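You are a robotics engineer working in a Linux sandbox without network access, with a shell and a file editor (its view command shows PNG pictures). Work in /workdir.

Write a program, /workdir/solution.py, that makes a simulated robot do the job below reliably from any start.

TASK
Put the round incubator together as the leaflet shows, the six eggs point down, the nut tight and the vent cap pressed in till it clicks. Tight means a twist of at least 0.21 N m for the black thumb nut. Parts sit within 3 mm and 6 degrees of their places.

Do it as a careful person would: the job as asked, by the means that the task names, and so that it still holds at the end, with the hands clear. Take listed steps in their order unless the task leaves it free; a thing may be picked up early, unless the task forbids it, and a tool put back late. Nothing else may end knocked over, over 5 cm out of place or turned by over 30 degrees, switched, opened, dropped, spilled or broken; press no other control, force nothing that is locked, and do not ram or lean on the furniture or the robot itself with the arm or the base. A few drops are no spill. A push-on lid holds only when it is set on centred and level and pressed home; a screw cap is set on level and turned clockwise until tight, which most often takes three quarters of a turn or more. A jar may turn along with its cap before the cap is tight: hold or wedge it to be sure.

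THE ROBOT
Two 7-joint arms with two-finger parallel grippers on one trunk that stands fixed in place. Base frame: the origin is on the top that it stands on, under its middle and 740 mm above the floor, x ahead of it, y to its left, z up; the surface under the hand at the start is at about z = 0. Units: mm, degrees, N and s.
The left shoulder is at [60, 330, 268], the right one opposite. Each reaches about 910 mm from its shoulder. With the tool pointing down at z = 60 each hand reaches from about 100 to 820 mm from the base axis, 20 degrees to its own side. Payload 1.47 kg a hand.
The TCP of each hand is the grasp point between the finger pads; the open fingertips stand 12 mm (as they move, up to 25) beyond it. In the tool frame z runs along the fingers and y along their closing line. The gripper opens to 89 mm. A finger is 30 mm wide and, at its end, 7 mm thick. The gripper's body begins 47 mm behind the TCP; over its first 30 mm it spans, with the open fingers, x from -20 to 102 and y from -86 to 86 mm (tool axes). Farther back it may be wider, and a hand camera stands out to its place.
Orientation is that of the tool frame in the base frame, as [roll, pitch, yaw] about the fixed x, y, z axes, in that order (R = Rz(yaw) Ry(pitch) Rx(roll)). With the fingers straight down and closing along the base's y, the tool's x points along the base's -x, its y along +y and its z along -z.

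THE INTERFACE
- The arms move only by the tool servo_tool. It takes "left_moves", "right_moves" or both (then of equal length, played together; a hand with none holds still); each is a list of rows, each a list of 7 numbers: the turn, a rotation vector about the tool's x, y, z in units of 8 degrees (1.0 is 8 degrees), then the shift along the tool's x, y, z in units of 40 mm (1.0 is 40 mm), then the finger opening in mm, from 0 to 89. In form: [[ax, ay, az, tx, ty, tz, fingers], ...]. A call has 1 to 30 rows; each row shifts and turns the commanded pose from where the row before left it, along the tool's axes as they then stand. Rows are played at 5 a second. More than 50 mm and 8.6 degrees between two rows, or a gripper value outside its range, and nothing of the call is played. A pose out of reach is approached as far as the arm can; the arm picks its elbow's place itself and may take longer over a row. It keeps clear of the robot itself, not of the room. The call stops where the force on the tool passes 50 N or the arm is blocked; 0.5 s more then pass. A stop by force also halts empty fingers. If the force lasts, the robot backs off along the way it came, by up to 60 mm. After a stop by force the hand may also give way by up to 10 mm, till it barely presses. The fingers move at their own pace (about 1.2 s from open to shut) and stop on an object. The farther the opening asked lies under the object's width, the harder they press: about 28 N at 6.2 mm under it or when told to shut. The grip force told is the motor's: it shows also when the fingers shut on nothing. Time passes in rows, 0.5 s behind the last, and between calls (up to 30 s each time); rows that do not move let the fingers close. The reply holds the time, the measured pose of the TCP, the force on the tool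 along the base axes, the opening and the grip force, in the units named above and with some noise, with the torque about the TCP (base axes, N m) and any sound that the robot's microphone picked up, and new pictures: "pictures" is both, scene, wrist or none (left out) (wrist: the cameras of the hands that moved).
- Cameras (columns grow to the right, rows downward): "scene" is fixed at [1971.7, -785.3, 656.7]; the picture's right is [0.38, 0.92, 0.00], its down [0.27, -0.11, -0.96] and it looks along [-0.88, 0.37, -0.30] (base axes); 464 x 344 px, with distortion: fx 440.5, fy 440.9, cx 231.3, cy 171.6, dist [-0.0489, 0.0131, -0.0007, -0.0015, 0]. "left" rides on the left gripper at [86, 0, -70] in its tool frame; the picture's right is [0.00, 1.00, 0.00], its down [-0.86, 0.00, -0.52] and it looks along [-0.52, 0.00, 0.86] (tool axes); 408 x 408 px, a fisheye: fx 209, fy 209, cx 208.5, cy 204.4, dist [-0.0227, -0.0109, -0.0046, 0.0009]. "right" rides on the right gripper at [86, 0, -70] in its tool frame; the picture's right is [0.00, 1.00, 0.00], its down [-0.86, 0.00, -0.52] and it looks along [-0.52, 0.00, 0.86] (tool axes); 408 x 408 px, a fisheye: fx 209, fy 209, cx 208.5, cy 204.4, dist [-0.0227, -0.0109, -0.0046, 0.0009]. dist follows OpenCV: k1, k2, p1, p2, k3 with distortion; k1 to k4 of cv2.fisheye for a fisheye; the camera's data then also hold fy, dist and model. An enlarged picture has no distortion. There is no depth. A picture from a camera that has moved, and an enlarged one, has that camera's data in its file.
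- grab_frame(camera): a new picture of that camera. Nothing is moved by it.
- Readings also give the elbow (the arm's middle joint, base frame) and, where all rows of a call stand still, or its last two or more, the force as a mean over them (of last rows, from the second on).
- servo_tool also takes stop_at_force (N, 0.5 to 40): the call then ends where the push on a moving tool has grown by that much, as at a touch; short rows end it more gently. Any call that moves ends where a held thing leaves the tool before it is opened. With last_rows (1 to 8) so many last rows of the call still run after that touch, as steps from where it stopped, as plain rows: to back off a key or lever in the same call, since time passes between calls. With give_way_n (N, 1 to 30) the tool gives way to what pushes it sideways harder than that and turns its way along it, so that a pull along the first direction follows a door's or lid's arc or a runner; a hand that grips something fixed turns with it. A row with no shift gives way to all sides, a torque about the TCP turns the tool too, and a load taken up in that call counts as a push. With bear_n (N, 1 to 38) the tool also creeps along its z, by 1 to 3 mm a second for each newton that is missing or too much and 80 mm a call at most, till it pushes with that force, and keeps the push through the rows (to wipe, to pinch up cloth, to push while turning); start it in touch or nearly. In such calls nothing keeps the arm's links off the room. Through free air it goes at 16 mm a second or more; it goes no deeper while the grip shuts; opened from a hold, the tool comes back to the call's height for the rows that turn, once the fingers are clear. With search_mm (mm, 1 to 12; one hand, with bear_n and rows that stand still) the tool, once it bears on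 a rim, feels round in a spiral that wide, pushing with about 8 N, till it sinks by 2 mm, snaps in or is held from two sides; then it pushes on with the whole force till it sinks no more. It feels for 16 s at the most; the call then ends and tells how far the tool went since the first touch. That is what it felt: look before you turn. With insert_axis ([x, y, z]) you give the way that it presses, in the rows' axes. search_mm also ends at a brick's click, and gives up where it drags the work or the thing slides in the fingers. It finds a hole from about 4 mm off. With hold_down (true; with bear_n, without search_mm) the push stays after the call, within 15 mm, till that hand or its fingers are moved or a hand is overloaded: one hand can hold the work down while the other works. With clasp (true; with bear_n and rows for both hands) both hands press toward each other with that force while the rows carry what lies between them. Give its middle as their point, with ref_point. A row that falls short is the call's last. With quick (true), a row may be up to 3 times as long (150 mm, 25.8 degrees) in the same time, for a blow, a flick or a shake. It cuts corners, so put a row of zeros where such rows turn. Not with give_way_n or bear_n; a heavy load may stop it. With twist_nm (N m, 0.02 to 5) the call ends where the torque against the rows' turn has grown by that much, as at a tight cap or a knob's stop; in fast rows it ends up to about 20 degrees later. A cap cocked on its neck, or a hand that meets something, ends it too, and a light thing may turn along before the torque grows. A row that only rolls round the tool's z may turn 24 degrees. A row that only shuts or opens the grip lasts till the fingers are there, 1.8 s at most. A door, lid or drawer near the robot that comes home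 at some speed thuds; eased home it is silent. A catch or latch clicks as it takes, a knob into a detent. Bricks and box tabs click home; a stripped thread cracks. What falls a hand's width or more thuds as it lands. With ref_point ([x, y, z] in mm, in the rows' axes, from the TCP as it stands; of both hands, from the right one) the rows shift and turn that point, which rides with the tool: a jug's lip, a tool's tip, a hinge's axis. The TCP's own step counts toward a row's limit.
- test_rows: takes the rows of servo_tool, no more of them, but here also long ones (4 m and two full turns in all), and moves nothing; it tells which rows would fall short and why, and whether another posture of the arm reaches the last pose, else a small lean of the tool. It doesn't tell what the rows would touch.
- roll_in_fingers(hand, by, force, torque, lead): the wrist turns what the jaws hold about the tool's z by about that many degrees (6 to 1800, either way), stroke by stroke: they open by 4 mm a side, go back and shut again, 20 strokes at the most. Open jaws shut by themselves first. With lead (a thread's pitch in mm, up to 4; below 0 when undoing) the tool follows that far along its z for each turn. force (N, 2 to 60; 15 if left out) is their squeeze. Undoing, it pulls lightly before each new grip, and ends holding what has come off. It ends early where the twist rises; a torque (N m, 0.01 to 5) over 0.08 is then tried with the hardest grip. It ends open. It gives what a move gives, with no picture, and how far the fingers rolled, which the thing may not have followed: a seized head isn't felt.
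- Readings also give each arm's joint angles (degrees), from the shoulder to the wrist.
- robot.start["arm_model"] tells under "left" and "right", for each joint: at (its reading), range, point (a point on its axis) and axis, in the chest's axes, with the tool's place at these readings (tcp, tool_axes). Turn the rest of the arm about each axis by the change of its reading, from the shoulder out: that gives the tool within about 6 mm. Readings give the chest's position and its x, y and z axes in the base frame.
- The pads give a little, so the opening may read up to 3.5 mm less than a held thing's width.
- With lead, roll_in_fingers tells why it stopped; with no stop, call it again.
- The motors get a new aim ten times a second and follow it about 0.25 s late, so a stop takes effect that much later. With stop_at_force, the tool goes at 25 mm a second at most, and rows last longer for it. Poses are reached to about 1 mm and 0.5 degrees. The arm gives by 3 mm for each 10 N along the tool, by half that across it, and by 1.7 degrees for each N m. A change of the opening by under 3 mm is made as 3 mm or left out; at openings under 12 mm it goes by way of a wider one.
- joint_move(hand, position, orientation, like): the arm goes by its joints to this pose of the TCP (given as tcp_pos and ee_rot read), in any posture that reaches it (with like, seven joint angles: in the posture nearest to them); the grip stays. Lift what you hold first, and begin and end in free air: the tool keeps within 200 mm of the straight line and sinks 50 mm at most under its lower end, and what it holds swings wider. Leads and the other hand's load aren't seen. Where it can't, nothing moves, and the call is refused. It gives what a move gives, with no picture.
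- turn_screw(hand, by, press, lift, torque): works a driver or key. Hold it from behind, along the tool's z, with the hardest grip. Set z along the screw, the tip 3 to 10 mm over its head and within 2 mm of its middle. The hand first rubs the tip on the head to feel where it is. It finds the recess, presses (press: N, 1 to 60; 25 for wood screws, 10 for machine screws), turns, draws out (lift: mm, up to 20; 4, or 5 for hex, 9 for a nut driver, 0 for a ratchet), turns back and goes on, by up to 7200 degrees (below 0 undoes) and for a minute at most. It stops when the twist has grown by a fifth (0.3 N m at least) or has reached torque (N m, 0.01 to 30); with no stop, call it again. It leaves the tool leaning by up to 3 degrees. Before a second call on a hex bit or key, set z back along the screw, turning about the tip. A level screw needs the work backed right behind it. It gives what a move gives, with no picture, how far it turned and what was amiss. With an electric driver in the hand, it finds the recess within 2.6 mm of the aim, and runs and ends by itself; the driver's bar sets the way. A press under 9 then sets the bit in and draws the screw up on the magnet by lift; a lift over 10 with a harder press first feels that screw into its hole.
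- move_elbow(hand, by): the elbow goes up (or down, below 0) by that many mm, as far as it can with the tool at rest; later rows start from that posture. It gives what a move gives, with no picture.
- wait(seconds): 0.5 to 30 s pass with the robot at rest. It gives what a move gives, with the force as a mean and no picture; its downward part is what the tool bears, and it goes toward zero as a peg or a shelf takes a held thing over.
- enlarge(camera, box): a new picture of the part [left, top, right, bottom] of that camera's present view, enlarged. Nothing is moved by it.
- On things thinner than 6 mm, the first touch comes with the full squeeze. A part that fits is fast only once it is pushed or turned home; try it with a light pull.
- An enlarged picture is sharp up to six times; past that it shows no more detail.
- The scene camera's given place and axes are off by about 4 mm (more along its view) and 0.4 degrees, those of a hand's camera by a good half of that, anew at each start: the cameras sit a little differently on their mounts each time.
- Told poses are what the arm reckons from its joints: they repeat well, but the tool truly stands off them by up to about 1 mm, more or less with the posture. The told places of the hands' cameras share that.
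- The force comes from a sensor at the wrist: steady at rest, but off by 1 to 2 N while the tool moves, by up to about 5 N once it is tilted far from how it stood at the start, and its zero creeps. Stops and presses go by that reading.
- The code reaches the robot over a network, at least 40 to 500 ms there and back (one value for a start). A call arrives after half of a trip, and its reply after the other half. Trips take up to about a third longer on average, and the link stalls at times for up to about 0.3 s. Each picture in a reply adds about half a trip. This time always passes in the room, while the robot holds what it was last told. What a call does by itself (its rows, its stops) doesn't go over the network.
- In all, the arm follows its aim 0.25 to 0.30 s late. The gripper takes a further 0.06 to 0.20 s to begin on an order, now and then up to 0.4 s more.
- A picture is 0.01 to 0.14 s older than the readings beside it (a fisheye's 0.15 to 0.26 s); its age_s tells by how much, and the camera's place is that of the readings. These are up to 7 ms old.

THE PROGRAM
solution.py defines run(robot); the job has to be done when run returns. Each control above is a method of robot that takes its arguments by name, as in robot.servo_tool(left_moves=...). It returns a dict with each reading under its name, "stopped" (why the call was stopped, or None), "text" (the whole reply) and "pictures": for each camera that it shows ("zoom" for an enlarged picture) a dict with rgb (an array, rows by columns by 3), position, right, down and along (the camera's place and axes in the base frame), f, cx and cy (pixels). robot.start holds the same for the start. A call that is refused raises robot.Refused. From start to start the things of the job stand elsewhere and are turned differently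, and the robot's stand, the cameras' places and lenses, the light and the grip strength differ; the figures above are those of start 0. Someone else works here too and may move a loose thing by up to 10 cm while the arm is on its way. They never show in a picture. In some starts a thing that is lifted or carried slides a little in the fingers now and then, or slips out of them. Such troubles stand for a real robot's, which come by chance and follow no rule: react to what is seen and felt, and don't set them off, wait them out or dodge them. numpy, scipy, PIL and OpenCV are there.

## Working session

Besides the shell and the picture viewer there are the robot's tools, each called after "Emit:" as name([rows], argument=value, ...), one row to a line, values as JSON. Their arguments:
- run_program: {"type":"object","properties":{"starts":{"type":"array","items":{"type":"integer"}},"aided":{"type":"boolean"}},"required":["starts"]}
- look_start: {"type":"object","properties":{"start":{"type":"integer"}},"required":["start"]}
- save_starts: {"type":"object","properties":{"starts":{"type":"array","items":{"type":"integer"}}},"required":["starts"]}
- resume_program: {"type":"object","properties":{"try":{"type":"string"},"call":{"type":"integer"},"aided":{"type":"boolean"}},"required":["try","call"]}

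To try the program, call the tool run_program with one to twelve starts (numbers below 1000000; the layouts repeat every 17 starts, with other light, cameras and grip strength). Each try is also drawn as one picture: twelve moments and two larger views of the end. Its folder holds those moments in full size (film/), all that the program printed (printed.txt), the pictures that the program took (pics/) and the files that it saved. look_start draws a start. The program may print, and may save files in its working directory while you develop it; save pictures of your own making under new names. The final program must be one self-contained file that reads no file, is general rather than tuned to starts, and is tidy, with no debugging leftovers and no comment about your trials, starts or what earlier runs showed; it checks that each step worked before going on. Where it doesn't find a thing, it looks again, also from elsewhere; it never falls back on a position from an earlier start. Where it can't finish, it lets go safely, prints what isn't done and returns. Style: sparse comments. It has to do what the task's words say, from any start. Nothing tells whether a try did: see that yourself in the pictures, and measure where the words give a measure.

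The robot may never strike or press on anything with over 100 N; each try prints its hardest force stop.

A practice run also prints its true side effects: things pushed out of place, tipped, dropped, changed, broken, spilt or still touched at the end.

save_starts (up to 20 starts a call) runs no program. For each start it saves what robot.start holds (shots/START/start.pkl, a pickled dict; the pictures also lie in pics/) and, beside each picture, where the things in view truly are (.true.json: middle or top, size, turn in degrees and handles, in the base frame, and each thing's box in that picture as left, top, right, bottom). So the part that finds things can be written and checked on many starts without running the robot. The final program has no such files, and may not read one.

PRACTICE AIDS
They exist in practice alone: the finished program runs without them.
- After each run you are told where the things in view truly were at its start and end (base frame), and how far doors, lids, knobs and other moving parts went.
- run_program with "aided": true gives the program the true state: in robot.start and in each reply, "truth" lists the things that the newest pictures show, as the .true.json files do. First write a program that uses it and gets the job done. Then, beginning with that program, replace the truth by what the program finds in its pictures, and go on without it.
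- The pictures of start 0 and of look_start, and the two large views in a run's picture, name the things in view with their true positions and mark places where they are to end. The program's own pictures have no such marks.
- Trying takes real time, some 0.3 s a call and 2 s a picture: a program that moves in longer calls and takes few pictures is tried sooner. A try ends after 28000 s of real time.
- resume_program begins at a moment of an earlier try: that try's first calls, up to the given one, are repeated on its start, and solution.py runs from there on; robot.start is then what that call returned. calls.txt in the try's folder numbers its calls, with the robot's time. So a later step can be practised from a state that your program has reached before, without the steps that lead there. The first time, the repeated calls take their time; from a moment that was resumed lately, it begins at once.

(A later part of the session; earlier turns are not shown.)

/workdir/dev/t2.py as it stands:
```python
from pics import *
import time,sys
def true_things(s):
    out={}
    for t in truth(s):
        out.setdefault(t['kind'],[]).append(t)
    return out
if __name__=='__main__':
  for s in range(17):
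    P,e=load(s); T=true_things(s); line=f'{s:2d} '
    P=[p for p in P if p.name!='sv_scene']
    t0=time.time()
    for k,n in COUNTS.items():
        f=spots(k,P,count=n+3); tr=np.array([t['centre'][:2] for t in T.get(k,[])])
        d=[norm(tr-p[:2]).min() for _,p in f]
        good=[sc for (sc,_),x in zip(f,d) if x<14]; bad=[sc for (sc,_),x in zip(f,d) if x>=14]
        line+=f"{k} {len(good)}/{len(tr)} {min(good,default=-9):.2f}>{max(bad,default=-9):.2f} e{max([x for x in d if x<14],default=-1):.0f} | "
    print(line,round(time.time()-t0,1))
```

Emit:
run_program(starts=[170,171,172,173,174], aided=true)

```text
start 170: the program ran to its end; ended at 1108 s after 636 calls; force stops 0; side effects: none; picture: runs/054_start170/film.png
truly, at the start (base frame, mm): round incubator base middle [420.0, -53.0, 46.0], turned 0.0 degrees; water pot middle [429.0, 99.0, 13.0], turned -82.0 degrees; water pot middle [416.0, -295.0, 13.0], turned 166.0 degrees; water pot middle [52.0, 111.0, 13.0], turned 13.0 degrees; egg carousel middle [181.0, -25.0, 17.0], turned -7.0 degrees; hatching egg middle [589.0, -67.0, 31.0], turned 0.0 degrees; hatching egg middle [672.0, -195.0, 27.0], turned 57.0 degrees; hatching egg middle [517.0, -274.0, 27.0], turned -169.0 degrees; hatching egg middle [802.0, -112.0, 27.0], turned -90.0 degrees; hatching egg middle [692.0, -321.0, 27.0], turned 13.0 degrees; hatching egg middle [425.0, -220.0, 27.0], turned -91.0 degrees; clear dome middle [634.0, 80.0, 48.0], turned -1.0 degrees; black thumb nut middle [328.0, -311.0, 9.0], turned 57.0 degrees; vent cap middle [48.0, -239.0, 13.0], turned 148.0 degrees; hatching egg holder middle [655.0, -100.0, 13.0], turned 0.0 degrees; leaflet middle [423.0, 314.0, 133.0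], turned 0.0 degrees
truly, at the end (base frame, mm): round incubator base middle [419.0, -53.0, 46.0], turned 0.0 degrees; egg carousel middle [420.0, -45.0, 59.0], turned -59.0 degrees; hatching egg middle [478.0, -44.0, 73.0], turned 1.0 degrees; hatching egg middle [390.0, 5.0, 73.0], turned 120.0 degrees; hatching egg middle [362.0, -45.0, 73.0], turned 162.0 degrees; hatching egg middle [449.0, 6.0, 73.0], turned -149.0 degrees; hatching egg middle [449.0, -94.0, 73.0], turned 29.0 degrees; hatching egg middle [392.0, -95.0, 73.0], turned -74.0 degrees; clear dome middle [421.0, -46.0, 96.0], turned -16.0 degrees; black thumb nut middle [419.0, -45.0, 85.0], turned 77.0 degrees; vent cap middle [48.0, -240.0, 13.0], turned 148.0 degrees; leaflet middle [444.0, 315.0, 133.0], turned -2.0 degrees
[ 0.    0.   -0.04 -0.05 -0.04  0.1   0.19  0.15  0.23  0.32  0.32]
the right hand did not get through: out of reach
the right hand did not get through: out of reach
Not done: put the cap in; press the cap home

start 171: the program ran to its end; ended at 2068 s after 1221 calls; force stops 0; side effects: none; picture: runs/054_start171/film.png
truly, at the start (base frame, mm): round incubator base middle [474.0, 48.0, 46.0], turned 180.0 degrees; water pot middle [687.0, 176.0, 13.0], turned -77.0 degrees; water pot middle [605.0, -39.0, 13.0], turned -179.0 degrees; water pot middle [618.0, 110.0, 13.0], turned 161.0 degrees; egg carousel middle [795.0, -38.0, 17.0], turned 121.0 degrees; hatching egg middle [648.0, -46.0, 21.0], turned -64.0 degrees; hatching egg middle [97.0, 103.0, 27.0], turned 49.0 degrees; hatching egg middle [151.0, 216.0, 27.0], turned 109.0 degrees; hatching egg middle [311.0, 156.0, 32.0], turned 176.0 degrees; hatching egg middle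 [415.0, 266.0, 27.0], turned -23.0 degrees; hatching egg middle [297.0, 225.0, 27.0], turned -80.0 degrees; clear dome middle [277.0, -36.0, 48.0], turned -151.0 degrees; black thumb nut middle [713.0, 355.0, 9.0], turned 148.0 degrees; vent cap middle [810.0, 127.0, 13.0], turned 0.0 degrees; hatching egg holder middle [242.0, 132.0, 13.0], turned 174.0 degrees
truly, at the end (base frame, mm): round incubator base middle [474.0, 48.0, 46.0], turned 180.0 degrees; egg carousel middle [474.0, 40.0, 59.0], turned 180.0 degrees; hatching egg middle [503.0, -10.0, 73.0], turned -142.0 degrees; hatching egg middle [444.0, -11.0, 73.0], turned 48.0 degrees; hatching egg middle [417.0, 40.0, 73.0], turned -176.0 degrees; hatching egg middle [446.0, 89.0, 73.0], turned -51.0 degrees; hatching egg middle [504.0, 90.0, 73.0], turned 7.0 degrees; hatching egg middle [532.0, 39.0, 73.0], turned -79.0 degrees; clear dome middle [472.0, 41.0, 96.0], turned -137.0 degrees; black thumb nut middle [474.0, 40.0, 85.0], turned 104.0 degrees; vent cap middle [472.0, 41.0, 146.0], turned -18.0 degrees
the pot is not where it was expected
the base is not where it was expected
[ 0.    0.    0.04 -0.02 -0.02  0.08 -0.04  0.14  0.23  0.23  0.25  0.29  0.38  0.31  0.27  0.25  0.23  0.21  0.19  0.15  0.12  0.14  0.29]
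[ 0.    0.   -0.06 -0.03 -0.07  0.08  0.04  0.21  0.32  0.24  0.22  0.27  0.19  0.2   0.12  0.1   0.    0.14  0.26  0.39]
the egg is not where it was expected
the egg is not where it was expected
the egg is not where it was expected
the egg is not where it was expected
the egg is not where it was expected
the egg is not where it was expected
the egg is not where it was expected
the egg is not where it was expected
the egg is not where it was expected
the egg is not where it was expected
the egg is not where it was expected
the egg is not where it was expected
the egg is not where it was expected
the egg is not where it was expected
the egg is not where it was expected
the egg is not where it was expected
the egg is not where it was expected
the egg is not where it was expected
the egg is not where it was expected
the egg is not where it was expected
The incubator is put together.

start 172: the program ran to its end; ended at 1052 s after 527 calls; force stops 0; side effects: none; picture: runs/054_start172/film.png
truly, at the start (base frame, mm): round incubator base middle [480.0, 53.0, 46.0], turned -180.0 degrees; water pot middle [502.0, 239.0, 13.0], turned 1.0 degrees; water pot middle [718.0, 87.0, 13.0], turned -44.0 degrees; water pot middle [815.0, 228.0, 13.0], turned 125.0 degrees; egg carousel middle [765.0, -65.0, 17.0], turned 95.0 degrees; hatching egg middle [372.0, 294.0, 27.0], turned 133.0 degrees; hatching egg middle [258.0, 60.0, 31.0], turned -180.0 degrees; hatching egg middle [256.0, 223.0, 27.0], turned 22.0 degrees; hatching egg middle [520.0, -99.0, 27.0], turned -21.0 degrees; hatching egg middle [84.0, 177.0, 27.0], turned 172.0 degrees; hatching egg middle [259.0, 290.0, 27.0], turned -88.0 degrees; clear dome middle [260.0, -90.0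, 48.0], turned -180.0 degrees; black thumb nut middle [644.0, 101.0, 9.0], turned -101.0 degrees; vent cap middle [843.0, 138.0, 13.0], turned -120.0 degrees; hatching egg holder middle [257.0, 93.0, 13.0], turned -180.0 degrees; leaflet middle [426.0, -307.0, 133.0], turned -178.0 degrees
truly, at the end (base frame, mm): round incubator base middle [480.0, 53.0, 46.0], turned 180.0 degrees; egg carousel middle [480.0, 45.0, 59.0], turned 120.0 degrees; hatching egg middle [510.0, 95.0, 73.0], turned 149.0 degrees; hatching egg middle [422.0, 45.0, 73.0], turned -163.0 degrees; hatching egg middle [538.0, 45.0, 73.0], turned 20.0 degrees; hatching egg middle [451.0, -4.0, 73.0], turned -22.0 degrees; hatching egg middle [451.0, 96.0, 73.0], turned 81.0 degrees; hatching egg middle [509.0, -5.0, 73.0], turned 35.0 degrees; clear dome middle [479.0, 47.0, 96.0], turned 180.0 degrees; black thumb nut middle [480.0, 45.0, 85.0], turned -128.0 degrees; vent cap middle [479.0, 47.0, 146.0], turned -135.0 degrees; leaflet middle [426.0, -307.0, 133.0], turned -178.0 degrees
the base is not where it was expected
[ 0.    0.    0.07  0.02 -0.07  0.11  0.13  0.25  0.17  0.25  0.35  0.39]
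the egg is not where it was expected
The incubator is put together.

start 173: the program ran to its end; ended at 862 s after 406 calls; force stops 0; side effects: none; picture: runs/054_start173/film.png
truly, at the start (base frame, mm): round incubator base middle [430.0, 53.0, 46.0], turned -180.0 degrees; water pot middle [610.0, 189.0, 13.0], turned 73.0 degrees; water pot middle [825.0, 29.0, 13.0], turned -91.0 degrees; water pot middle [756.0, 196.0, 13.0], turned -143.0 degrees; egg carousel middle [649.0, 7.0, 17.0], turned -176.0 degrees; hatching egg middle [318.0, 234.0, 27.0], turned 72.0 degrees; hatching egg middle [415.0, 215.0, 27.0], turned 39.0 degrees; hatching egg middle [226.0, 311.0, 27.0], turned -21.0 degrees; hatching egg middle [367.0, -99.0, 27.0], turned -168.0 degrees; hatching egg middle [247.0, 216.0, 27.0], turned 28.0 degrees; hatching egg middle [50.0, 98.0, 27.0], turned -168.0 degrees; clear dome middle [210.0, -90.0, 48.0], turned -180.0 degrees; black thumb nut middle [786.0, -62.0, 9.0], turned 159.0 degrees; vent cap middle [469.0, -155.0, 13.0], turned 9.0 degrees; leaflet middle [405.0, -305.0, 133.0], turned -178.0 degrees; hatching egg holder middle [195.0, 100.0, 13.0], turned -180.0 degrees
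truly, at the end (base frame, mm): round incubator base middle [430.0, 53.0, 46.0], turned 180.0 degrees; water pot middle [475.0, 19.0, 27.0], turned 58.0 degrees; water pot middle [384.0, 19.0, 27.0], turned -61.0 degrees; egg carousel middle [429.0, 45.0, 59.0], turned 180.0 degrees; hatching egg middle [459.0, 95.0, 73.0], turned 101.0 degrees; hatching egg middle [401.0, 95.0, 73.0], turned 24.0 degrees; hatching egg middle [371.0, 45.0, 73.0], turned -125.0 degrees; hatching egg middle [400.0, -4.0, 73.0], turned -153.0 degrees; hatching egg middle [488.0, 44.0, 73.0], turned 28.0 degrees; hatching egg middle [459.0, -6.0, 73.0], turned -168.0 degrees; clear dome middle [429.0, 46.0, 96.0], turned 165.0 degrees; black thumb nut middle [430.0, 45.0, 85.0], turned 180.0 degrees; vent cap middle [429.0, 46.0, 146.0], turned 24.0 degrees; leaflet middle [405.0, -305.0, 133.0], turned -178.0 degrees
[0.   0.   0.07 0.04 0.07 0.18 0.22 0.3  0.24 0.23 0.2  0.15 0.06 0.2  0.32 0.33]
The incubator is put together.

start 174: the program ran to its end; ended at 820 s after 441 calls; force stops 0; side effects: none; picture: runs/054_start174/film.png
truly, at the start (base frame, mm): round incubator base middle [430.0, 53.0, 46.0], turned -180.0 degrees; water pot middle [456.0, 252.0, 13.0], turned 32.0 degrees; water pot middle [797.0, 97.0, 13.0], turned -179.0 degrees; water pot middle [871.0, 164.0, 13.0], turned -24.0 degrees; egg carousel middle [657.0, -79.0, 17.0], turned 175.0 degrees; hatching egg middle [429.0, -134.0, 27.0], turned 58.0 degrees; hatching egg middle [215.0, 322.0, 27.0], turned 36.0 degrees; hatching egg middle [129.0, 67.0, 31.0], turned 180.0 degrees; hatching egg middle [378.0, 215.0, 27.0], turned -148.0 degrees; hatching egg middle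 [356.0, 300.0, 27.0], turned 61.0 degrees; hatching egg middle [55.0, 91.0, 27.0], turned -169.0 degrees; clear dome middle [210.0, -98.0, 48.0], turned -174.0 degrees; black thumb nut middle [659.0, 75.0, 9.0], turned -3.0 degrees; vent cap middle [598.0, 79.0, 13.0], turned -73.0 degrees; leaflet middle [430.0, -319.0, 133.0], turned -180.0 degrees; hatching egg holder middle [195.0, 100.0, 13.0], turned 180.0 degrees
truly, at the end (base frame, mm): round incubator base middle [430.0, 53.0, 46.0], turned 180.0 degrees; egg carousel middle [430.0, 45.0, 59.0], turned 180.0 degrees; hatching egg middle [402.0, -5.0, 73.0], turned 73.0 degrees; hatching egg middle [372.0, 45.0, 73.0], turned -67.0 degrees; hatching egg middle [459.0, -6.0, 73.0], turned -119.0 degrees; hatching egg middle [401.0, 95.0, 73.0], turned -163.0 degrees; hatching egg middle [460.0, 95.0, 73.0], turned 77.0 degrees; hatching egg middle [488.0, 45.0, 73.0], turned 71.0 degrees; clear dome middle [430.0, 46.0, 96.0], turned 172.0 degrees; black thumb nut middle [430.0, 45.0, 85.0], turned -16.0 degrees; vent cap middle [430.0, 46.0, 146.0], turned -73.0 degrees; leaflet middle [430.0, -319.0, 133.0], turned -180.0 degrees
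[ 0.    0.   -0.08 -0.01  0.02  0.12  0.07  0.21  0.21  0.28  0.24  0.31  0.35  0.39]
The incubator is put together.
```

```bash
cd /workdir; grep -n "" runs/054_start170/log.txt | grep -E "!!|PLAN|STAND|stock|test|stopped: [^t]" | cut -c1-330 | tail -50
```

```text
1:  43.0 #41 stock [('base', [423.0, -46.0], 0), ('carousel', [183.0, -27.0], 0), ('dome', [637.0, 79.0], 0), ('holder', [657.0, -100.0], 0), ('pot', [433.0, 97.0], 0), ('pot', [418.0, -292.0], 0), ('pot', [60.0, 107.0], 0), ('cap', [53.0, -241.0], 0), ('nut', [331.0, -312.0], 0), ('egg', [519.0, -276.0], 0), ('egg', [696.0, -32
5:  87.9 #69 STAND 89 [425.8 314.   11.5] tilt 6.4 yaw -0.5 ('left', array([  0.,  53., 265.]), 35, '[405.8 254.    0. ] tilt 0.0 yaw 14.5')
6: 115.7 #74     servo_tool {'stop_at_force': 3} stopped: stopped in row 12 (left hand): touch heard: None
7: 155.4 #114 stock [('base', [422.0, -45.0], 0), ('carousel', [182.0, -26.0], 0), ('dome', [636.0, 79.0], 0), ('holder', [657.0, -98.0], 0), ('pot', [431.0, 98.0], 0), ('pot', [418.0, -291.0], 0), ('pot', [56.0, 107.0], 0), ('cap', [49.0, -241.0], 0), ('nut', [330.0, -311.0], 0), ('egg', [519.0, -275.0], 0), ('egg', [694.0, -32
8: 155.4 #114 PLAN pot left [431.1  98.3   0. ] tilt 0.0 yaw 0.0 lean 0 heading -60 -> [376.7 -18.6  13.5] tilt 0.0 yaw 14.8 final
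16: 190.5 #130     servo_tool {'stop_at_force': 4.5} stopped: stopped in row 7 (left hand): touch heard: None
20: 192.9 #133 PLAN pot right [ 417.8 -291.     0. ] tilt 0.0 yaw 0.0 lean 0 heading 15 -> [420.8 -96.9  13.5] tilt 0.0 yaw 59.7 final
23: 203.1 #139 PLAN pot right [ 415.2 -295.6    0. ] tilt 0.0 yaw 0.0 lean 0 heading 0 -> [420.8 -96.9  13.5] tilt 0.0 yaw 74.7 final
32: 226.0 #156     servo_tool {'stop_at_force': 4.5} stopped: stopped in row 7 (right hand): touch heard: None
37: 228.4 #159 PLAN pot left [ 55.6 107.3   0. ] tilt 0.0 yaw 0.0 lean 12 heading -60 -> [464.6 -20.2  13.5] tilt 0.0 yaw 75.2 final
47: 263.3 #178     servo_tool {'stop_at_force': 4.5} stopped: stopped in row 7 (left hand): touch heard: None
51: 265.7 #181 PLAN carousel right [181.7 -25.6   0. ] tilt 0.0 yaw -6.2 lean 0 heading 84 -> [420.4 -44.7  42. ] tilt 0.0 yaw -60.0 final
60: 302.9 #201     servo_tool {'stop_at_force': 4.5} stopped: stopped in row 13 (right hand): touch heard: None
64: 305.6 #204 PLAN nut right [ 330.  -311.4    0. ] tilt 0.0 yaw 0.0 lean 0 heading 0 -> [419.6 -46.5  82. ] tilt 0.0 yaw 30.3 final
72: 332.4 #222     servo_tool {'stop_at_force': 4.5} stopped: stopped in row 6 (right hand): touch heard: None
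83: 537.8 #258 PLAN egg right [592.8 -69.1   0. ] tilt 0.0 yaw 0.0 lean 0 heading 30 -> [479.1 -45.4  46. ] tilt 0.0 yaw 0.8 final
86: 543.4 #262 PLAN egg right [588.9 -70.5   3.7] tilt 3.8 yaw 0.0 lean 4 heading 30 -> [479.1 -45.4  46. ] tilt 0.0 yaw 0.8 final
96: 566.1 #280     servo_tool {'stop_at_force': 3} stopped: stopped in row 8 (right hand): touch heard: None
101: 568.3 #283 PLAN egg right [ 426.2 -220.5    0. ] tilt 0.0 yaw 0.0 lean 0 heading 15 -> [390.9 -97.6  46. ] tilt 0.0 yaw 15.9 final
112: 592.6 #301     servo_tool {'stop_at_force': 3} stopped: stopped in row 8 (right hand): touch heard: None
116: 595.0 #304 PLAN egg right [ 518.9 -274.7    0. ] tilt 0.0 yaw 0.0 lean 0 heading 0 -> [360.8 -47.1  46. ] tilt 0.0 yaw -29.1 final
127: 625.1 #322     servo_tool {'stop_at_force': 3} stopped: stopped in row 8 (right hand): touch heard: None
132: 627.3 #325 PLAN egg right [ 674.5 -194.4    0. ] tilt 0.0 yaw 0.0 lean 0 heading 15 -> [389.1   3.6  46. ] tilt 0.0 yaw 60.9 final
143: 662.7 #346     servo_tool {'stop_at_force': 3} stopped: stopped in row 8 (right hand): touch heard: None
147: 665.1 #349 PLAN egg right [ 694.1 -320.8    0. ] tilt 0.0 yaw 0.0 lean 0 heading 0 -> [449.5 -95.9  46. ] tilt 0.0 yaw 15.9 final
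158: 693.4 #368     servo_tool {'stop_at_force': 3} stopped: stopped in row 8 (right hand): touch heard: None
163: 695.8 #371 PLAN egg right [ 805.2 -112.3    0. ] tilt 0.0 yaw 0.0 lean 24 heading 15 -> [447.1   4.1  46. ] tilt 0.0 yaw -59.0 final
174: 729.7 #392     servo_tool {'stop_at_force': 3} stopped: stopped in row 8 (right hand): touch heard: None
179: 732.1 #395 PLAN dome left [635.6  79.1   0. ] tilt 0.0 yaw 0.0 lean 0 heading -30 -> [419.4 -46.6  48. ] tilt 0.0 yaw -14.1 final
187: 766.2 #414     servo_tool {'stop_at_force': 4.5} stopped: stopped in row 7 (left hand): touch heard: None
191: 768.9 #417 !! no plan [('cap', array([  49.47, -241.09,   13.  ]))]
192: 834.0 #455 stock [('base', [421.0, -45.0], 0), ('carousel', [421.0, -45.0], 0), ('dome', [422.0, -45.0], 0), ('pot', [376.0, -19.0], 0), ('pot', [422.0, -97.0], 0), ('pot', [466.0, -18.0], 0), ('nut', [421.0, -45.0], 0), ('egg', [363.0, -45.0], 0), ('egg', [451.0, -95.0], 0), ('egg', [450.0, 6.0], 0), ('egg', [392.0, 5.0], 
193: 834.0 #455 PLAN cap right [  49.8 -240.7    0. ] tilt 0.0 yaw 0.0 lean 36 heading 90 -> [ 200. -200.    0.] tilt 0.0 yaw 0.0 relay
198: 854.1 #464 !! mount the right hand did not get through: out of reach
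201: 857.7 #467     servo_tool {'stop_at_force': 8} stopped: stopped in row 4 (right hand): touch heard: None
205: 866.5 #473 !! no plan [('cap', array([  49.95, -242.17,   20.05]))]
206: 912.4 #511 stock [('base', [421.0, -45.0], 0), ('carousel', [421.0, -45.0], 0), ('dome', [422.0, -45.0], 0), ('pot', [376.0, -19.0], 0), ('pot', [422.0, -97.0], 0), ('pot', [466.0, -18.0], 0), ('nut', [421.0, -45.0], 0), ('egg', [363.0, -45.0], 0), ('egg', [451.0, -95.0], 0), ('egg', [450.0, 6.0], 0), ('egg', [392.0, 5.0], 
207: 912.4 #511 STAND 564 [425.  315.2   3.1] tilt 1.9 yaw -0.6 ('left', array([ -0.,  53., 265.]), 52, '[445.  315.2   0. ] tilt 0.0 yaw -0.6')
210: 934.6 #519     servo_tool {'stop_at_force': 3} stopped: stopped in row 9 (left hand): touch heard: None
212: 975.4 #559 stock [('base', [421.0, -45.0], 0), ('carousel', [421.0, -45.0], 0), ('dome', [422.0, -45.0], 0), ('pot', [376.0, -19.0], 0), ('pot', [422.0, -97.0], 0), ('pot', [466.0, -18.0], 0), ('nut', [421.0, -45.0], 0), ('egg', [363.0, -45.0], 0), ('egg', [451.0, -95.0], 0), ('egg', [450.0, 6.0], 0), ('egg', [392.0, 5.0], 
213: 975.4 #559 !! no plan [('cap', array([  50.46, -241.38,   13.  ]))]
214:1038.5 #597 stock [('base', [421.0, -45.0], 0), ('carousel', [421.0, -45.0], 0), ('dome', [422.0, -45.0], 0), ('pot', [376.0, -19.0], 0), ('pot', [422.0, -97.0], 0), ('pot', [466.0, -18.0], 0), ('nut', [421.0, -45.0], 0), ('egg', [363.0, -45.0], 0), ('egg', [451.0, -95.0], 0), ('egg', [450.0, 6.0], 0), ('egg', [392.0, 5.0], 
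215:1038.5 #597 !! no plan [('cap', array([  50.  , -240.83,   13.  ]))]
216:1101.8 #635 stock [('base', [421.0, -45.0], 0), ('carousel', [421.0, -45.0], 0), ('dome', [422.0, -45.0], 0), ('pot', [376.0, -19.0], 0), ('pot', [422.0, -97.0], 0), ('pot', [466.0, -18.0], 0), ('nut', [421.0, -45.0], 0), ('egg', [363.0, -45.0], 0), ('egg', [451.0, -95.0], 0), ('egg', [450.0, 6.0], 0), ('egg', [392.0, 5.0], 
```

```bash
cd /workdir; grep -n "" runs/054_start171/log.txt | grep -E "!!|PLAN|STAND|test|examine|find_" | cut -c1-230 | sed -n 30,140p
```

```text
118: 771.1 #375   examine 4 egg 0.72 [633.2 -68.5  17.3] tilt 82.0 yaw -35.6 moved [ 0.08 -0.23  0.21]
120: 771.1 #375 PLAN egg left [311.5 157.7   0. ] tilt 0.0 yaw 0.0 lean 0 heading -30 -> [444.2  91.5  46. ] tilt 0.0 yaw -0.8 final
121: 785.9 #381   examine 1 egg 0.8 [310.5 163.5   4.5] tilt 12.3 yaw -0.8 moved [-1.01  5.81  4.52]
123: 785.9 #381 PLAN egg left [310.5 163.5   4.5] tilt 12.3 yaw -0.8 lean 12 heading -46 -> [444.2  91.5  46. ] tilt 0.0 yaw 14.2 final
124: 789.0 #384   examine 1 egg 0.8 [309.4 161.3   4.3] tilt 8.0 yaw -0.5 moved [-1.12 -2.14 -0.19]
137: 815.3 #402 !! mount the egg is not where it was expected
140: 835.9 #418   find_on_base egg True [449.3  96.  107.9] tilt 167.2 yaw -1.4
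141: 835.9 #418   find_again egg [449.3  96.  107.9] tilt 167.2 yaw -1.4
142: 835.9 #418 PLAN egg left [414.8 267.2   0. ] tilt 0.0 yaw 0.0 lean 0 heading -15 -> [501.4  91.   46. ] tilt 0.0 yaw 29.3 final
143: 850.5 #423   examine 1 egg 0.9 [412.8 267.    0. ] tilt 0.0 yaw 0.0 moved [-1.93 -0.17  0.  ]
156: 875.4 #441 PLAN egg left [296.  226.4   0. ] tilt 0.0 yaw 0.0 lean 0 heading -30 -> [529.6  40.6  46. ] tilt 0.0 yaw -0.6 final
157: 883.5 #446   examine 1 egg 0.88 [293.7 226.5   0. ] tilt 0.0 yaw 0.0 moved [-2.29  0.09  0.  ]
172: 911.5 #464 PLAN egg left [151.2 218.8   0. ] tilt 0.0 yaw 0.0 lean 24 heading -45 -> [413.8  42.3  46. ] tilt 0.0 yaw 74.3 final
173: 920.0 #469   examine 1 egg 0.84 [149.6 218.    0. ] tilt 0.0 yaw 0.0 moved [-1.65 -0.75  0.  ]
188: 948.2 #487 PLAN egg left [ 96.  105.9   0. ] tilt 0.0 yaw 0.0 lean 12 heading -75 -> [443.4  -8.3  46. ] tilt 0.0 yaw -0.7 final
189: 957.3 #492   examine 1 egg 0.91 [ 95.3 105.9   0. ] tilt 0.0 yaw 0.0 moved [-0.71 -0.01  0.  ]
203: 985.5 #510 PLAN egg left [633.2 -68.5  17.3] tilt 82.0 yaw -35.6 lean 28 heading 51 -> [ 640. -100.    0.] tilt 0.0 yaw -60.0 relay
204: 993.8 #515   examine 5 egg 0.58 [633.3 -68.5  17.3] tilt 82.0 yaw -35.6 moved [ 0.01 -0.01 -0.  ]
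206:1001.4 #518 !! take the egg is not where it was expected
207:1009.8 #523   examine 1 egg 0.77 [629.6 -63.7  17.9] tilt 83.3 yaw -34.5 moved [-17.95 -28.44  17.9 ]
208:1009.8 #523   find_on_table egg True [629.6 -63.7  17.9] tilt 83.3 yaw -34.5
209:1009.8 #523   find_again egg [629.6 -63.7  17.9] tilt 83.3 yaw -34.5
210:1009.8 #523 PLAN egg left [629.6 -63.7  17.9] tilt 83.3 yaw -34.5 lean 28 heading 53 -> [ 640. -100.    0.] tilt 0.0 yaw -60.0 relay
211:1014.6 #527   examine 1 egg 0.78 [629.6 -65.3  17.4] tilt 82.2 yaw -35.2 moved [-0.02 -1.57 -0.5 ]
212:1037.3 #543   examine 4 egg 0.57 [628.7 -65.8  17.4] tilt 82.2 yaw -35.5 moved [-0.84 -0.53 -0.01]
214:1037.3 #543 PLAN egg left [628.7 -65.8  17.4] tilt 82.2 yaw -35.5 lean 28 heading 52 -> [ 640. -100.    0.] tilt 0.0 yaw -60.0 relay
215:1042.4 #546   examine 5 egg 0.61 [628.6 -65.8  17.8] tilt 83.1 yaw -36.2 moved [-0.13  0.03  0.4 ]
225:1066.6 #560 PLAN egg right [ 640.4 -100.6    0. ] tilt 0.0 yaw -60.0 lean 0 heading 15 -> [501.2  -9.7  46. ] tilt 0.0 yaw -60.8 final
226:1076.8 #566   examine 1 egg 0.91 [ 647.7 -103.     0. ] tilt 0.0 yaw -60.0 moved [ 7.27 -2.45  0.  ]
228:1076.8 #566 PLAN egg right [ 647.7 -103.     0. ] tilt 0.0 yaw -60.0 lean 0 heading 15 -> [501.2  -9.7  46. ] tilt 0.0 yaw -60.8 final
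229:1078.9 #569   examine 1 egg 0.9 [ 647.3 -103.1    0. ] tilt 0.0 yaw -60.0 moved [-0.37 -0.11  0.  ]
243:1105.0 #587 PLAN egg left [449.3  96.  107.9] tilt 167.2 yaw -1.4 lean 24 heading -150 -> [513.5 307.1  21.1] tilt 90.0 yaw 75.0 relay
244:1115.9 #593   examine 1 egg 0.54 [447.9  93.2 105.2] tilt 169.9 yaw -1.5 moved [-1.4  -2.75 -2.74]
245:1126.7 #605   examine 4 egg 0.78 [445.5  89.1 106. ] tilt 175.6 yaw -1.3 moved [-2.41 -4.15  0.83]
247:1126.7 #605 PLAN egg left [445.5  89.1 106. ] tilt 175.6 yaw -1.3 lean 49 heading -61 -> [433.7 276.2  21.1] tilt 90.0 yaw 30.0 relay
248:1136.5 #610   examine 5 egg 0.68 [445.2  88.8 106.1] tilt 175.4 yaw -1.4 moved [-0.27 -0.32  0.07]
261:1163.1 #626 PLAN egg left [443.5 313.9  25.9] tilt 100.0 yaw 114.0 lean 61 heading 32 -> [440. 320.   0.] tilt 0.0 yaw 165.0 relay
262:1167.3 #629   examine 1 egg 0.75 [386.3 281.2  19.4] tilt 86.4 yaw 118.9 moved [-57.2  -32.66  -6.51]
263:1191.1 #646   examine 4 egg 0.45 [388.2 283.4  17.9] tilt 83.4 yaw 116.2 moved [ 1.88  2.18 -1.43]
264:1191.1 #646 !! take the egg is not where it was expected
265:1199.5 #650   examine 1 egg 0.84 [387.1 282.9  18.1] tilt 83.8 yaw -55.6 moved [-26.76 -18.91  18.15]
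266:1199.5 #650   find_on_table egg True [387.1 282.9  18.1] tilt 83.8 yaw -55.6
267:1199.5 #650   find_again egg [387.1 282.9  18.1] tilt 83.8 yaw -55.6
268:1199.5 #650 PLAN egg left [387.1 282.9  18.1] tilt 83.8 yaw -55.6 lean 24 heading 33 -> [400. 320.   0.] tilt 0.0 yaw -30.0 relay
269:1205.5 #654   examine 1 egg 0.81 [389.1 284.4  18.2] tilt 83.9 yaw -59.1 moved [2.04 1.48 0.06]
270:1227.2 #670   examine 4 egg 0.48 [388.4 283.   17.8] tilt 83.1 yaw -58.0 moved [-0.79 -1.41 -0.38]
271:1227.2 #670 !! take the egg is not where it was expected
272:1236.0 #674   examine 1 egg 0.86 [386.4 284.1  18.2] tilt 83.8 yaw -57.9 moved [-27.54 -17.84  18.17]
273:1236.0 #674   find_on_table egg True [386.4 284.1  18.2] tilt 83.8 yaw -57.9
274:1236.0 #674   find_again egg [386.4 284.1  18.2] tilt 83.8 yaw -57.9
275:1236.0 #674 PLAN egg left [386.4 284.1  18.2] tilt 83.8 yaw -57.9 lean 44 heading -147 -> [400. 320.   0.] tilt 0.0 yaw -30.0 relay
276:1245.3 #678   examine 1 egg 0.78 [391.1 284.4  17.5] tilt 82.4 yaw -59.2 moved [ 4.69  0.36 -0.71]
277:1261.1 #692   examine 4 egg 0.46 [388.3 283.1  17.7] tilt 83.0 yaw -58.5 moved [-2.79 -1.37  0.29]
278:1261.1 #692 !! take the egg is not where it was expected
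279:1269.6 #696   examine 1 egg 0.85 [386.3 283.5  18.2] tilt 83.8 yaw -57.0 moved [-27.05 -18.1   18.16]
280:1269.6 #696   find_on_table egg True [386.3 283.5  18.2] tilt 83.8 yaw -57.0
281:1269.6 #696   find_again egg [386.3 283.5  18.2] tilt 83.8 yaw -57.0
282:1269.6 #696 PLAN egg left [386.3 283.5  18.2] tilt 83.8 yaw -57.0 lean 28 heading 30 -> [400. 320.   0.] tilt 0.0 yaw -120.0 relay
283:1276.4 #700   examine 1 egg 0.84 [388.8 284.8  18.3] tilt 84.0 yaw -59.0 moved [2.5  1.27 0.1 ]
284:1297.8 #716   examine 4 egg 0.42 [388.7 282.7  17.8] tilt 83.1 yaw -57.9 moved [-0.11 -2.1  -0.45]
285:1297.8 #716 !! take the egg is not where it was expected
286:1306.4 #720   examine 1 egg 0.84 [386.5 283.3  18.1] tilt 83.8 yaw -57.3 moved [-27.15 -17.89  18.15]
287:1306.4 #720   find_on_table egg True [386.5 283.3  18.1] tilt 83.8 yaw -57.3
288:1306.4 #720   find_again egg [386.5 283.3  18.1] tilt 83.8 yaw -57.3
289:1306.4 #720 PLAN egg left [386.5 283.3  18.1] tilt 83.8 yaw -57.3 lean 44 heading -150 -> [400. 320.   0.] tilt 0.0 yaw 15.0 relay
290:1316.1 #724   examine 1 egg 0.77 [391.4 283.7  17.8] tilt 83.0 yaw -58.1 moved [ 4.9   0.37 -0.38]
291:1337.7 #741   examine 4 egg 0.44 [388.6 282.9  17. ] tilt 81.5 yaw -57.5 moved [-2.85 -0.78 -0.73]
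292:1337.7 #741 !! take the egg is not where it was expected
293:1346.0 #745   examine 1 egg 0.85 [386.1 284.   18.2] tilt 83.8 yaw -58.4 moved [-27.66 -17.52  18.16]
294:1346.0 #745   find_on_table egg True [386.1 284.   18.2] tilt 83.8 yaw -58.4
295:1346.0 #745   find_again egg [386.1 284.   18.2] tilt 83.8 yaw -58.4
296:1346.0 #745 PLAN egg left [386.1 284.   18.2] tilt 83.8 yaw -58.4 lean 24 heading 30 -> [400. 320.   0.] tilt 0.0 yaw -30.0 relay
297:1352.1 #749   examine 1 egg 0.83 [389.2 284.3  18.3] tilt 84.2 yaw -59.4 moved [3.05 0.23 0.18]
298:1373.8 #765   examine 4 egg 0.49 [388.2 282.9  17.6] tilt 82.7 yaw -58.0 moved [-0.99 -1.39 -0.73]
299:1373.8 #765 !! take the egg is not where it was expected
300:1382.5 #769   examine 1 egg 0.84 [386.5 283.3  18.2] tilt 83.8 yaw -56.6 moved [-27.08 -18.47  18.15]
301:1382.5 #769   find_on_table egg True [386.5 283.3  18.2] tilt 83.8 yaw -56.6
302:1382.5 #769   find_again egg [386.5 283.3  18.2] tilt 83.8 yaw -56.6
303:1382.5 #769 PLAN egg left [386.5 283.3  18.2] tilt 83.8 yaw -56.6 lean 44 heading -146 -> [400. 320.   0.] tilt 0.0 yaw -30.0 relay
304:1391.9 #773   examine 1 egg 0.77 [391.3 284.6  17.5] tilt 82.3 yaw -59.1 moved [ 4.75  1.31 -0.7 ]
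305:1407.9 #787   examine 4 egg 0.46 [388.4 283.1  17.9] tilt 83.3 yaw -58.4 moved [-2.85 -1.51  0.47]
306:1407.9 #787 !! take the egg is not where it was expected
307:1416.2 #791   examine 1 egg 0.84 [386.  283.2  18.2] tilt 83.8 yaw -57.2 moved [-27.18 -18.15  18.16]
308:1416.2 #791   find_on_table egg True [386.  283.2  18.2] tilt 83.8 yaw -57.2
309:1416.2 #791   find_again egg [386.  283.2  18.2] tilt 83.8 yaw -57.2
310:1416.2 #791 PLAN egg left [386.  283.2  18.2] tilt 83.8 yaw -57.2 lean 24 heading 32 -> [400. 320.   0.] tilt 0.0 yaw -30.0 relay
311:1422.2 #795   examine 1 egg 0.83 [389.  284.2  18.2] tilt 83.9 yaw -59.2 moved [2.93 0.96 0.02]
312:1443.8 #811   examine 4 egg 0.5 [388.5 283.4  18.9] tilt 85.3 yaw -58.7 moved [-0.44 -0.73  0.71]
314:1443.8 #811 PLAN egg left [388.5 283.4  18.9] tilt 85.3 yaw -58.7 lean 30 heading 31 -> [400. 320.   0.] tilt 0.0 yaw -30.0 relay
315:1450.0 #814   examine 5 egg 0.5 [388.5 283.6  18.9] tilt 85.4 yaw -59.0 moved [-0.05  0.12  0.02]
316:1450.0 #814 !! take the egg is not where it was expected
317:1459.2 #818   examine 1 egg 0.83 [389.6 284.2  17.9] tilt 83.3 yaw -57.9 moved [-29.46 -17.47  17.9 ]
318:1459.2 #818   find_on_table egg True [389.6 284.2  17.9] tilt 83.3 yaw -57.9
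319:1459.2 #818   find_again egg [389.6 284.2  17.9] tilt 83.3 yaw -57.9
320:1459.2 #818 PLAN egg left [389.6 284.2  17.9] tilt 83.3 yaw -57.9 lean 38 heading -147 -> [400. 320.   0.] tilt 0.0 yaw -30.0 relay
321:1467.1 #822   examine 1 egg 0.76 [390.9 284.1  17.5] tilt 82.4 yaw -58.9 moved [ 1.32 -0.12 -0.41]
322:1482.9 #836   examine 4 egg 0.46 [388.3 283.1  17.5] tilt 82.5 yaw -58.0 moved [-2.66 -1.05  0.02]
323:1482.9 #836 !! take the egg is not where it was expected
324:1491.4 #840   examine 1 egg 0.83 [386.6 283.4  18.2] tilt 83.9 yaw -56.5 moved [-26.98 -18.42  18.17]
325:1491.4 #840   find_on_table egg True [386.6 283.4  18.2] tilt 83.9 yaw -56.5
326:1491.4 #840   find_again egg [386.6 283.4  18.2] tilt 83.9 yaw -56.5
327:1491.4 #840 PLAN egg left [386.6 283.4  18.2] tilt 83.9 yaw -56.5 lean 28 heading 31 -> [400. 320.   0.] tilt 0.0 yaw -120.0 relay
328:1498.1 #844   examine 1 egg 0.85 [388.9 284.4  18.2] tilt 84.0 yaw -58.8 moved [2.28 1.08 0.07]
329:1519.6 #860   examine 4 egg 0.47 [388.6 282.7  17.3] tilt 82.1 yaw -57.7 moved [-0.34 -1.75 -0.9 ]
330:1519.6 #860 !! take the egg is not where it was expected
331:1528.5 #864   examine 1 egg 0.84 [386.2 283.4  18.2] tilt 83.8 yaw -57.8 moved [-20.36 -13.65  18.16]
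332:1528.5 #864   find_on_table egg True [386.2 283.4  18.2] tilt 83.8 yaw -57.8
333:1528.5 #864   find_again egg [386.2 283.4  18.2] tilt 83.8 yaw -57.8
334:1528.5 #864 PLAN egg left [386.2 283.4  18.2] tilt 83.8 yaw -57.8 lean 60 heading -149 -> [400. 320.   0.] tilt 0.0 yaw -30.0 relay
335:1538.1 #868   examine 1 egg 0.81 [391.7 285.   17.4] tilt 82.2 yaw -58.5 moved [ 5.58  1.61 -0.79]
336:1554.5 #882   examine 4 egg 0.42 [388.5 283.   17.6] tilt 82.6 yaw -57.9 moved [-3.25 -2.01  0.23]
```

View /workdir/runs/054_start170/film.png

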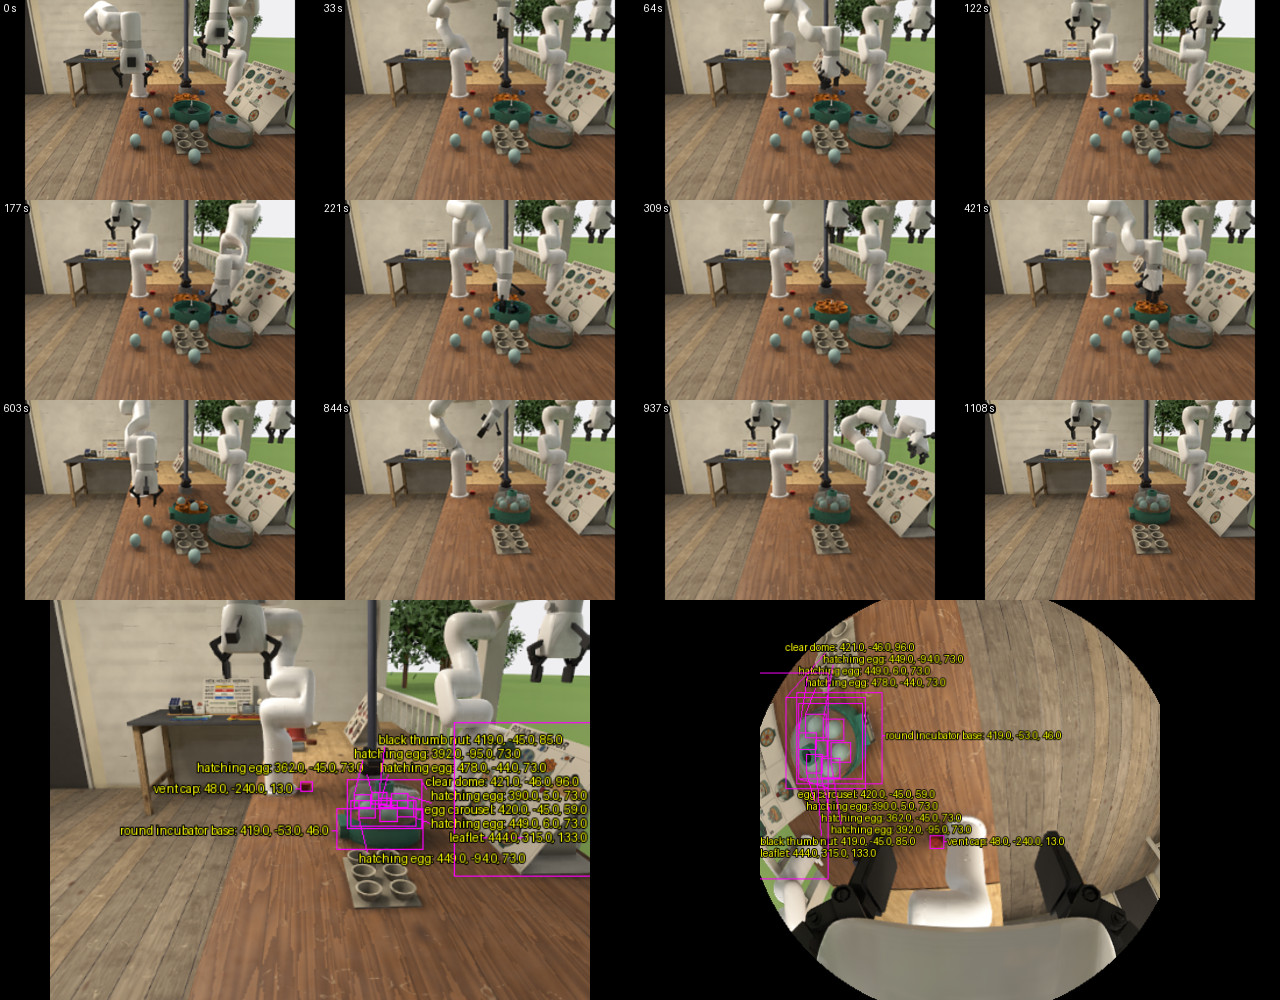

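```bash
cd /workdir; sed -n 190,212p runs/054_start170/log.txt | cut -c1-260; grep -E "PLAN cap" runs/*_start0/log.txt runs/049_start170/log.txt | cut -c1-200; sed -n 455,474p runs/054_start170/calls.txt; cat dev/t8.py dev/x.py
```

```text
 768.9 #417   measure dome [0.89 0.89] [421.7 -46.1  48. ] tilt 0.4 yaw -14.6 moved [-0.27 -1.    0.  ]
 768.9 #417 !! no plan [('cap', array([  49.47, -241.09,   13.  ]))]
 834.0 #455 stock [('base', [421.0, -45.0], 0), ('carousel', [421.0, -45.0], 0), ('dome', [422.0, -45.0], 0), ('pot', [376.0, -19.0], 0), ('pot', [422.0, -97.0], 0), ('pot', [466.0, -18.0], 0), ('nut', [421.0, -45.0], 0), ('egg', [363.0, -45.0], 0), ('egg', [4
 834.0 #455 PLAN cap right [  49.8 -240.7    0. ] tilt 0.0 yaw 0.0 lean 36 heading 90 -> [ 200. -200.    0.] tilt 0.0 yaw 0.0 relay
 846.6 #459   examine 1 cap 0.72 [  47.9 -240.2    0. ] tilt 0.0 yaw 0.0 moved [-1.89  0.5   0.  ]
 851.3 #462   measure cap [0.68 0.68] [  47.7 -241.     0. ] tilt 0.0 yaw 0.0 moved [-0.14 -0.8   0.  ]
 853.3 #463   take True 39.3 21.3
 854.1 #464       truth vent cap [48.0, -240.0, 20.0] tilt 0 yaw 148.0
 854.1 #464 !! mount the right hand did not get through: out of reach
 854.1 #464   ONWARD [ 200. -200.    0.] tilt 0.0 yaw 0.0 relay
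 854.1 #465   hold [0.52 0.57 0.73] [-0.2  -0.31  0.14  0.   -0.14 -0.  ] width 39.3
 857.7 #467     servo_tool {'stop_at_force': 8} stopped: stopped in row 4 (right hand): touch heard: None
 866.5 #473   examine 1 cap 0.58 [  49.4 -229.2   20.1] tilt 90.1 yaw 2.6 moved [-0.07 12.54 20.07]
 866.5 #473   find_on_table cap True [  49.4 -229.2   20.1] tilt 90.1 yaw 2.6
 866.5 #473   find_again cap [  49.4 -229.2   20.1] tilt 90.1 yaw 2.6
 866.5 #473 !! no plan [('cap', array([  49.95, -242.17,   20.05]))]
 912.4 #511 stock [('base', [421.0, -45.0], 0), ('carousel', [421.0, -45.0], 0), ('dome', [422.0, -45.0], 0), ('pot', [376.0, -19.0], 0), ('pot', [422.0, -97.0], 0), ('pot', [466.0, -18.0], 0), ('nut', [421.0, -45.0], 0), ('egg', [363.0, -45.0], 0), ('egg', [4
 912.4 #511 STAND 564 [425.  315.2   3.1] tilt 1.9 yaw -0.6 ('left', array([ -0.,  53., 265.]), 52, '[445.  315.2   0. ] tilt 0.0 yaw -0.6')
 929.8 #517       truth leaflet [423.0, 310.0, 136.0] tilt 2 yaw 0.0
 932.2 #518       truth leaflet [443.0, 316.0, 150.0] tilt 1 yaw -1.0
 934.6 #519     servo_tool {'stop_at_force': 3} stopped: stopped in row 9 (left hand): touch heard: None
 934.6 #519       truth leaflet [444.0, 314.0, 133.0] tilt 0 yaw -2.0
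 975.4 #559 stock [('base', [421.0, -45.0], 0), ('carousel', [421.0, -45.0], 0), ('dome', [422.0, -45.0], 0), ('pot', [376.0, -19.0], 0), ('pot', [422.0, -97.0], 0), ('pot', [466.0, -18.0], 0), ('nut', [421.0, -45.0], 0), ('egg', [363.0, -45.0], 0), ('egg', [4
runs/029_start0/log.txt: 753.3 #356 PLAN cap left [  47.9 -237.2    0. ] tilt 0.0 yaw 0.0 lean 24 heading -225 -> [419.8 -44.2 135. ] tilt 0.0 yaw 44.9 final
runs/029_start0/log.txt: 761.0 #359 PLAN cap right [  47.9 -237.2    0. ] tilt 0.0 yaw 0.0 lean 36 heading 90 -> [ 200. -200.    0.] tilt 0.0 yaw 0.0 relay
runs/029_start0/log.txt: 801.3 #379 PLAN cap right [ 201.6 -199.6    0. ] tilt 0.7 yaw 0.0 lean 12 heading 45 -> [419.8 -44.2 135. ] tilt 0.0 yaw -0.1 final
455 834.1 s grab_frame
456 844.3 s joint_move
457 844.4 s test_rows
458 846.6 s servo_tool
459 846.7 s enlarge
460 848.3 s servo_tool
461 851.3 s servo_tool
462 851.4 s enlarge
463 853.3 s servo_tool
464 854.1 s servo_tool
465 855.5 s enlarge
466 856.4 s servo_tool
467 857.7 s servo_tool
468 858.9 s servo_tool
469 861.5 s wait
470 862.7 s servo_tool
471 865.1 s servo_tool
472 866.5 s servo_tool
473 866.6 s grab_frame
474 879.9 s joint_move
from pics import *
import time,sys
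from t2 import true_things
class FakeRig:
    def __init__(s,st): s.arms={h:Arm(st['arm_model'][h],st) for h in HANDS}
def bench_of(s):
    P,e=load(s); T=true_things(s); st=pickle.load(open(RUNS[s]+'/start.pkl','rb'))
    P=[p for p in P if p.name!='sv_scene' and p.name[-1] not in '01']
    b=Bench(FakeRig(st)); b.table=Table(P); b.stand=find_stand(P,b.table)
    for k,L in T.items():
        for t in L:
            if k=='leaflet': continue
            c=np.array(t['centre'],float)
            if k=='base': p=shift(*(c[:2]-polar(8,t['yaw']-90)[:2]))@turn(z=t['yaw']-90)
            elif t['tilt']>5: p=shift(*c)@turn(z={1:135,12:60}.get(s,0))@turn(y=t['tilt'])@shift(z=-27.5)
            else: p=shift(*c[:2],max(0,t['foot_top_z'][0]))@turn(z=t['yaw'])
            b.things.append(Thing(k,p))
    return b
if __name__=='__main__':
  for s in map(int,sys.argv[1:]):
    b=bench_of(s); line=f'{s}: '; t0=time.time()
    for k in SEATS:
        n=0
        while (loose:=[t for t in b.named(k) if t.seat is None]) and n<12:
            n+=1; t1=time.time()
            p=b.plan(loose)
            if not p:
                line+=f'[FAIL {k} {[t.pose[:2,3].round() for t in loose]} {time.time()-t1:.0f}s] '
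                for t in loose: b.things.remove(t)
                break
            t=p.thing; tool=t.pose@p.grasp
            line+=f"{k[:3]}{p.hand[0].upper()}{np.sign(tool[2,0])*lean_of(tool):.0f}{'' if p.final else '>'+str(p.goal[:2,3].round())}{'(%ds)'%(time.time()-t1) if time.time()-t1>2 else ''} "
            t.pose=p.goal
            if p.final: t.seat=inverse(b.base.pose)@p.goal
    print(line,round(time.time()-t0))

import pickle as _pk, re
np.set_printoptions(precision=1, suppress=True, linewidth=220, legacy='1.25')
def resumed(robot, run):
    st=_pk.load(open(f'/workdir/runs/{run}/start.pkl','rb'))
    robot.start={**st,**robot.start,'pictures':st['pictures']}
    rig=Rig(robot); rig.lenses={h:Lens(st['pictures'][h],rig.eyes[h],pose(Rotation.from_euler('xyz',st[h+'_ee_rot'],degrees=True).as_matrix(),st[h+'_tcp_pos'])) for h in HANDS}
    return rig
import glob as _glob
def _tool(st,h): return pose(Rotation.from_euler('xyz',st[h+'_ee_rot'],degrees=True).as_matrix(),st[h+'_tcp_pos'])
def resumed_job(robot, run, n):
    d=f'/workdir/runs/{run}'; st=_pk.load(open(d+'/start.pkl','rb'))
    robot.start={**st,**robot.start,'pictures':st['pictures']}
    job=Job(robot); rig=job.rig; log=open(d+'/log.txt').read()
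    rig.lenses={h:Lens(st['pictures'][h],rig.eyes[h],_tool(st,h)) for h in HANDS}
    for h,m in re.findall(r'calibrate (\w+) \[[^\]]*\] \[([^\]]*)\]',log): rig.eyes[h].mount=np.array(m.split(),float)
    P=[]
    for f in sorted(_glob.glob(d+'/p[0-9]*.pkl'))[:12]:
        v=_pk.load(open(f,'rb')); s=v['state']; h=v['hand']; p=Picture(v,rig.eyes[h],_tool(s,h)); p.hide_solids(MAST)
        for g,arm in rig.arms.items():
            p.hide_gripper(_tool(s,g),s[g+'_gripper_width']); p.hide_balls(arm.link_balls(np.array(s[g+'_joint angles']))[7*(g==h):]); p.hide_solids(arm.column)
        p.learn_cast(); P.append(p)
    b=job.bench; b.table=Table(P)
    c=_pk.load(open([f for f in sorted(_glob.glob(d+'/c[0-9]*.pkl')) if int(f[-8:-4])<=n][-1],'rb'))
    b.things=[Thing(*x) for x in c['things']]
    b.stand=Thing('stand',c['stand']) if c.get('stand') is not None else find_stand(P,b.table)
    for h in HANDS: rig.opening[h]=min(89,rig.width(h))
    return job
```

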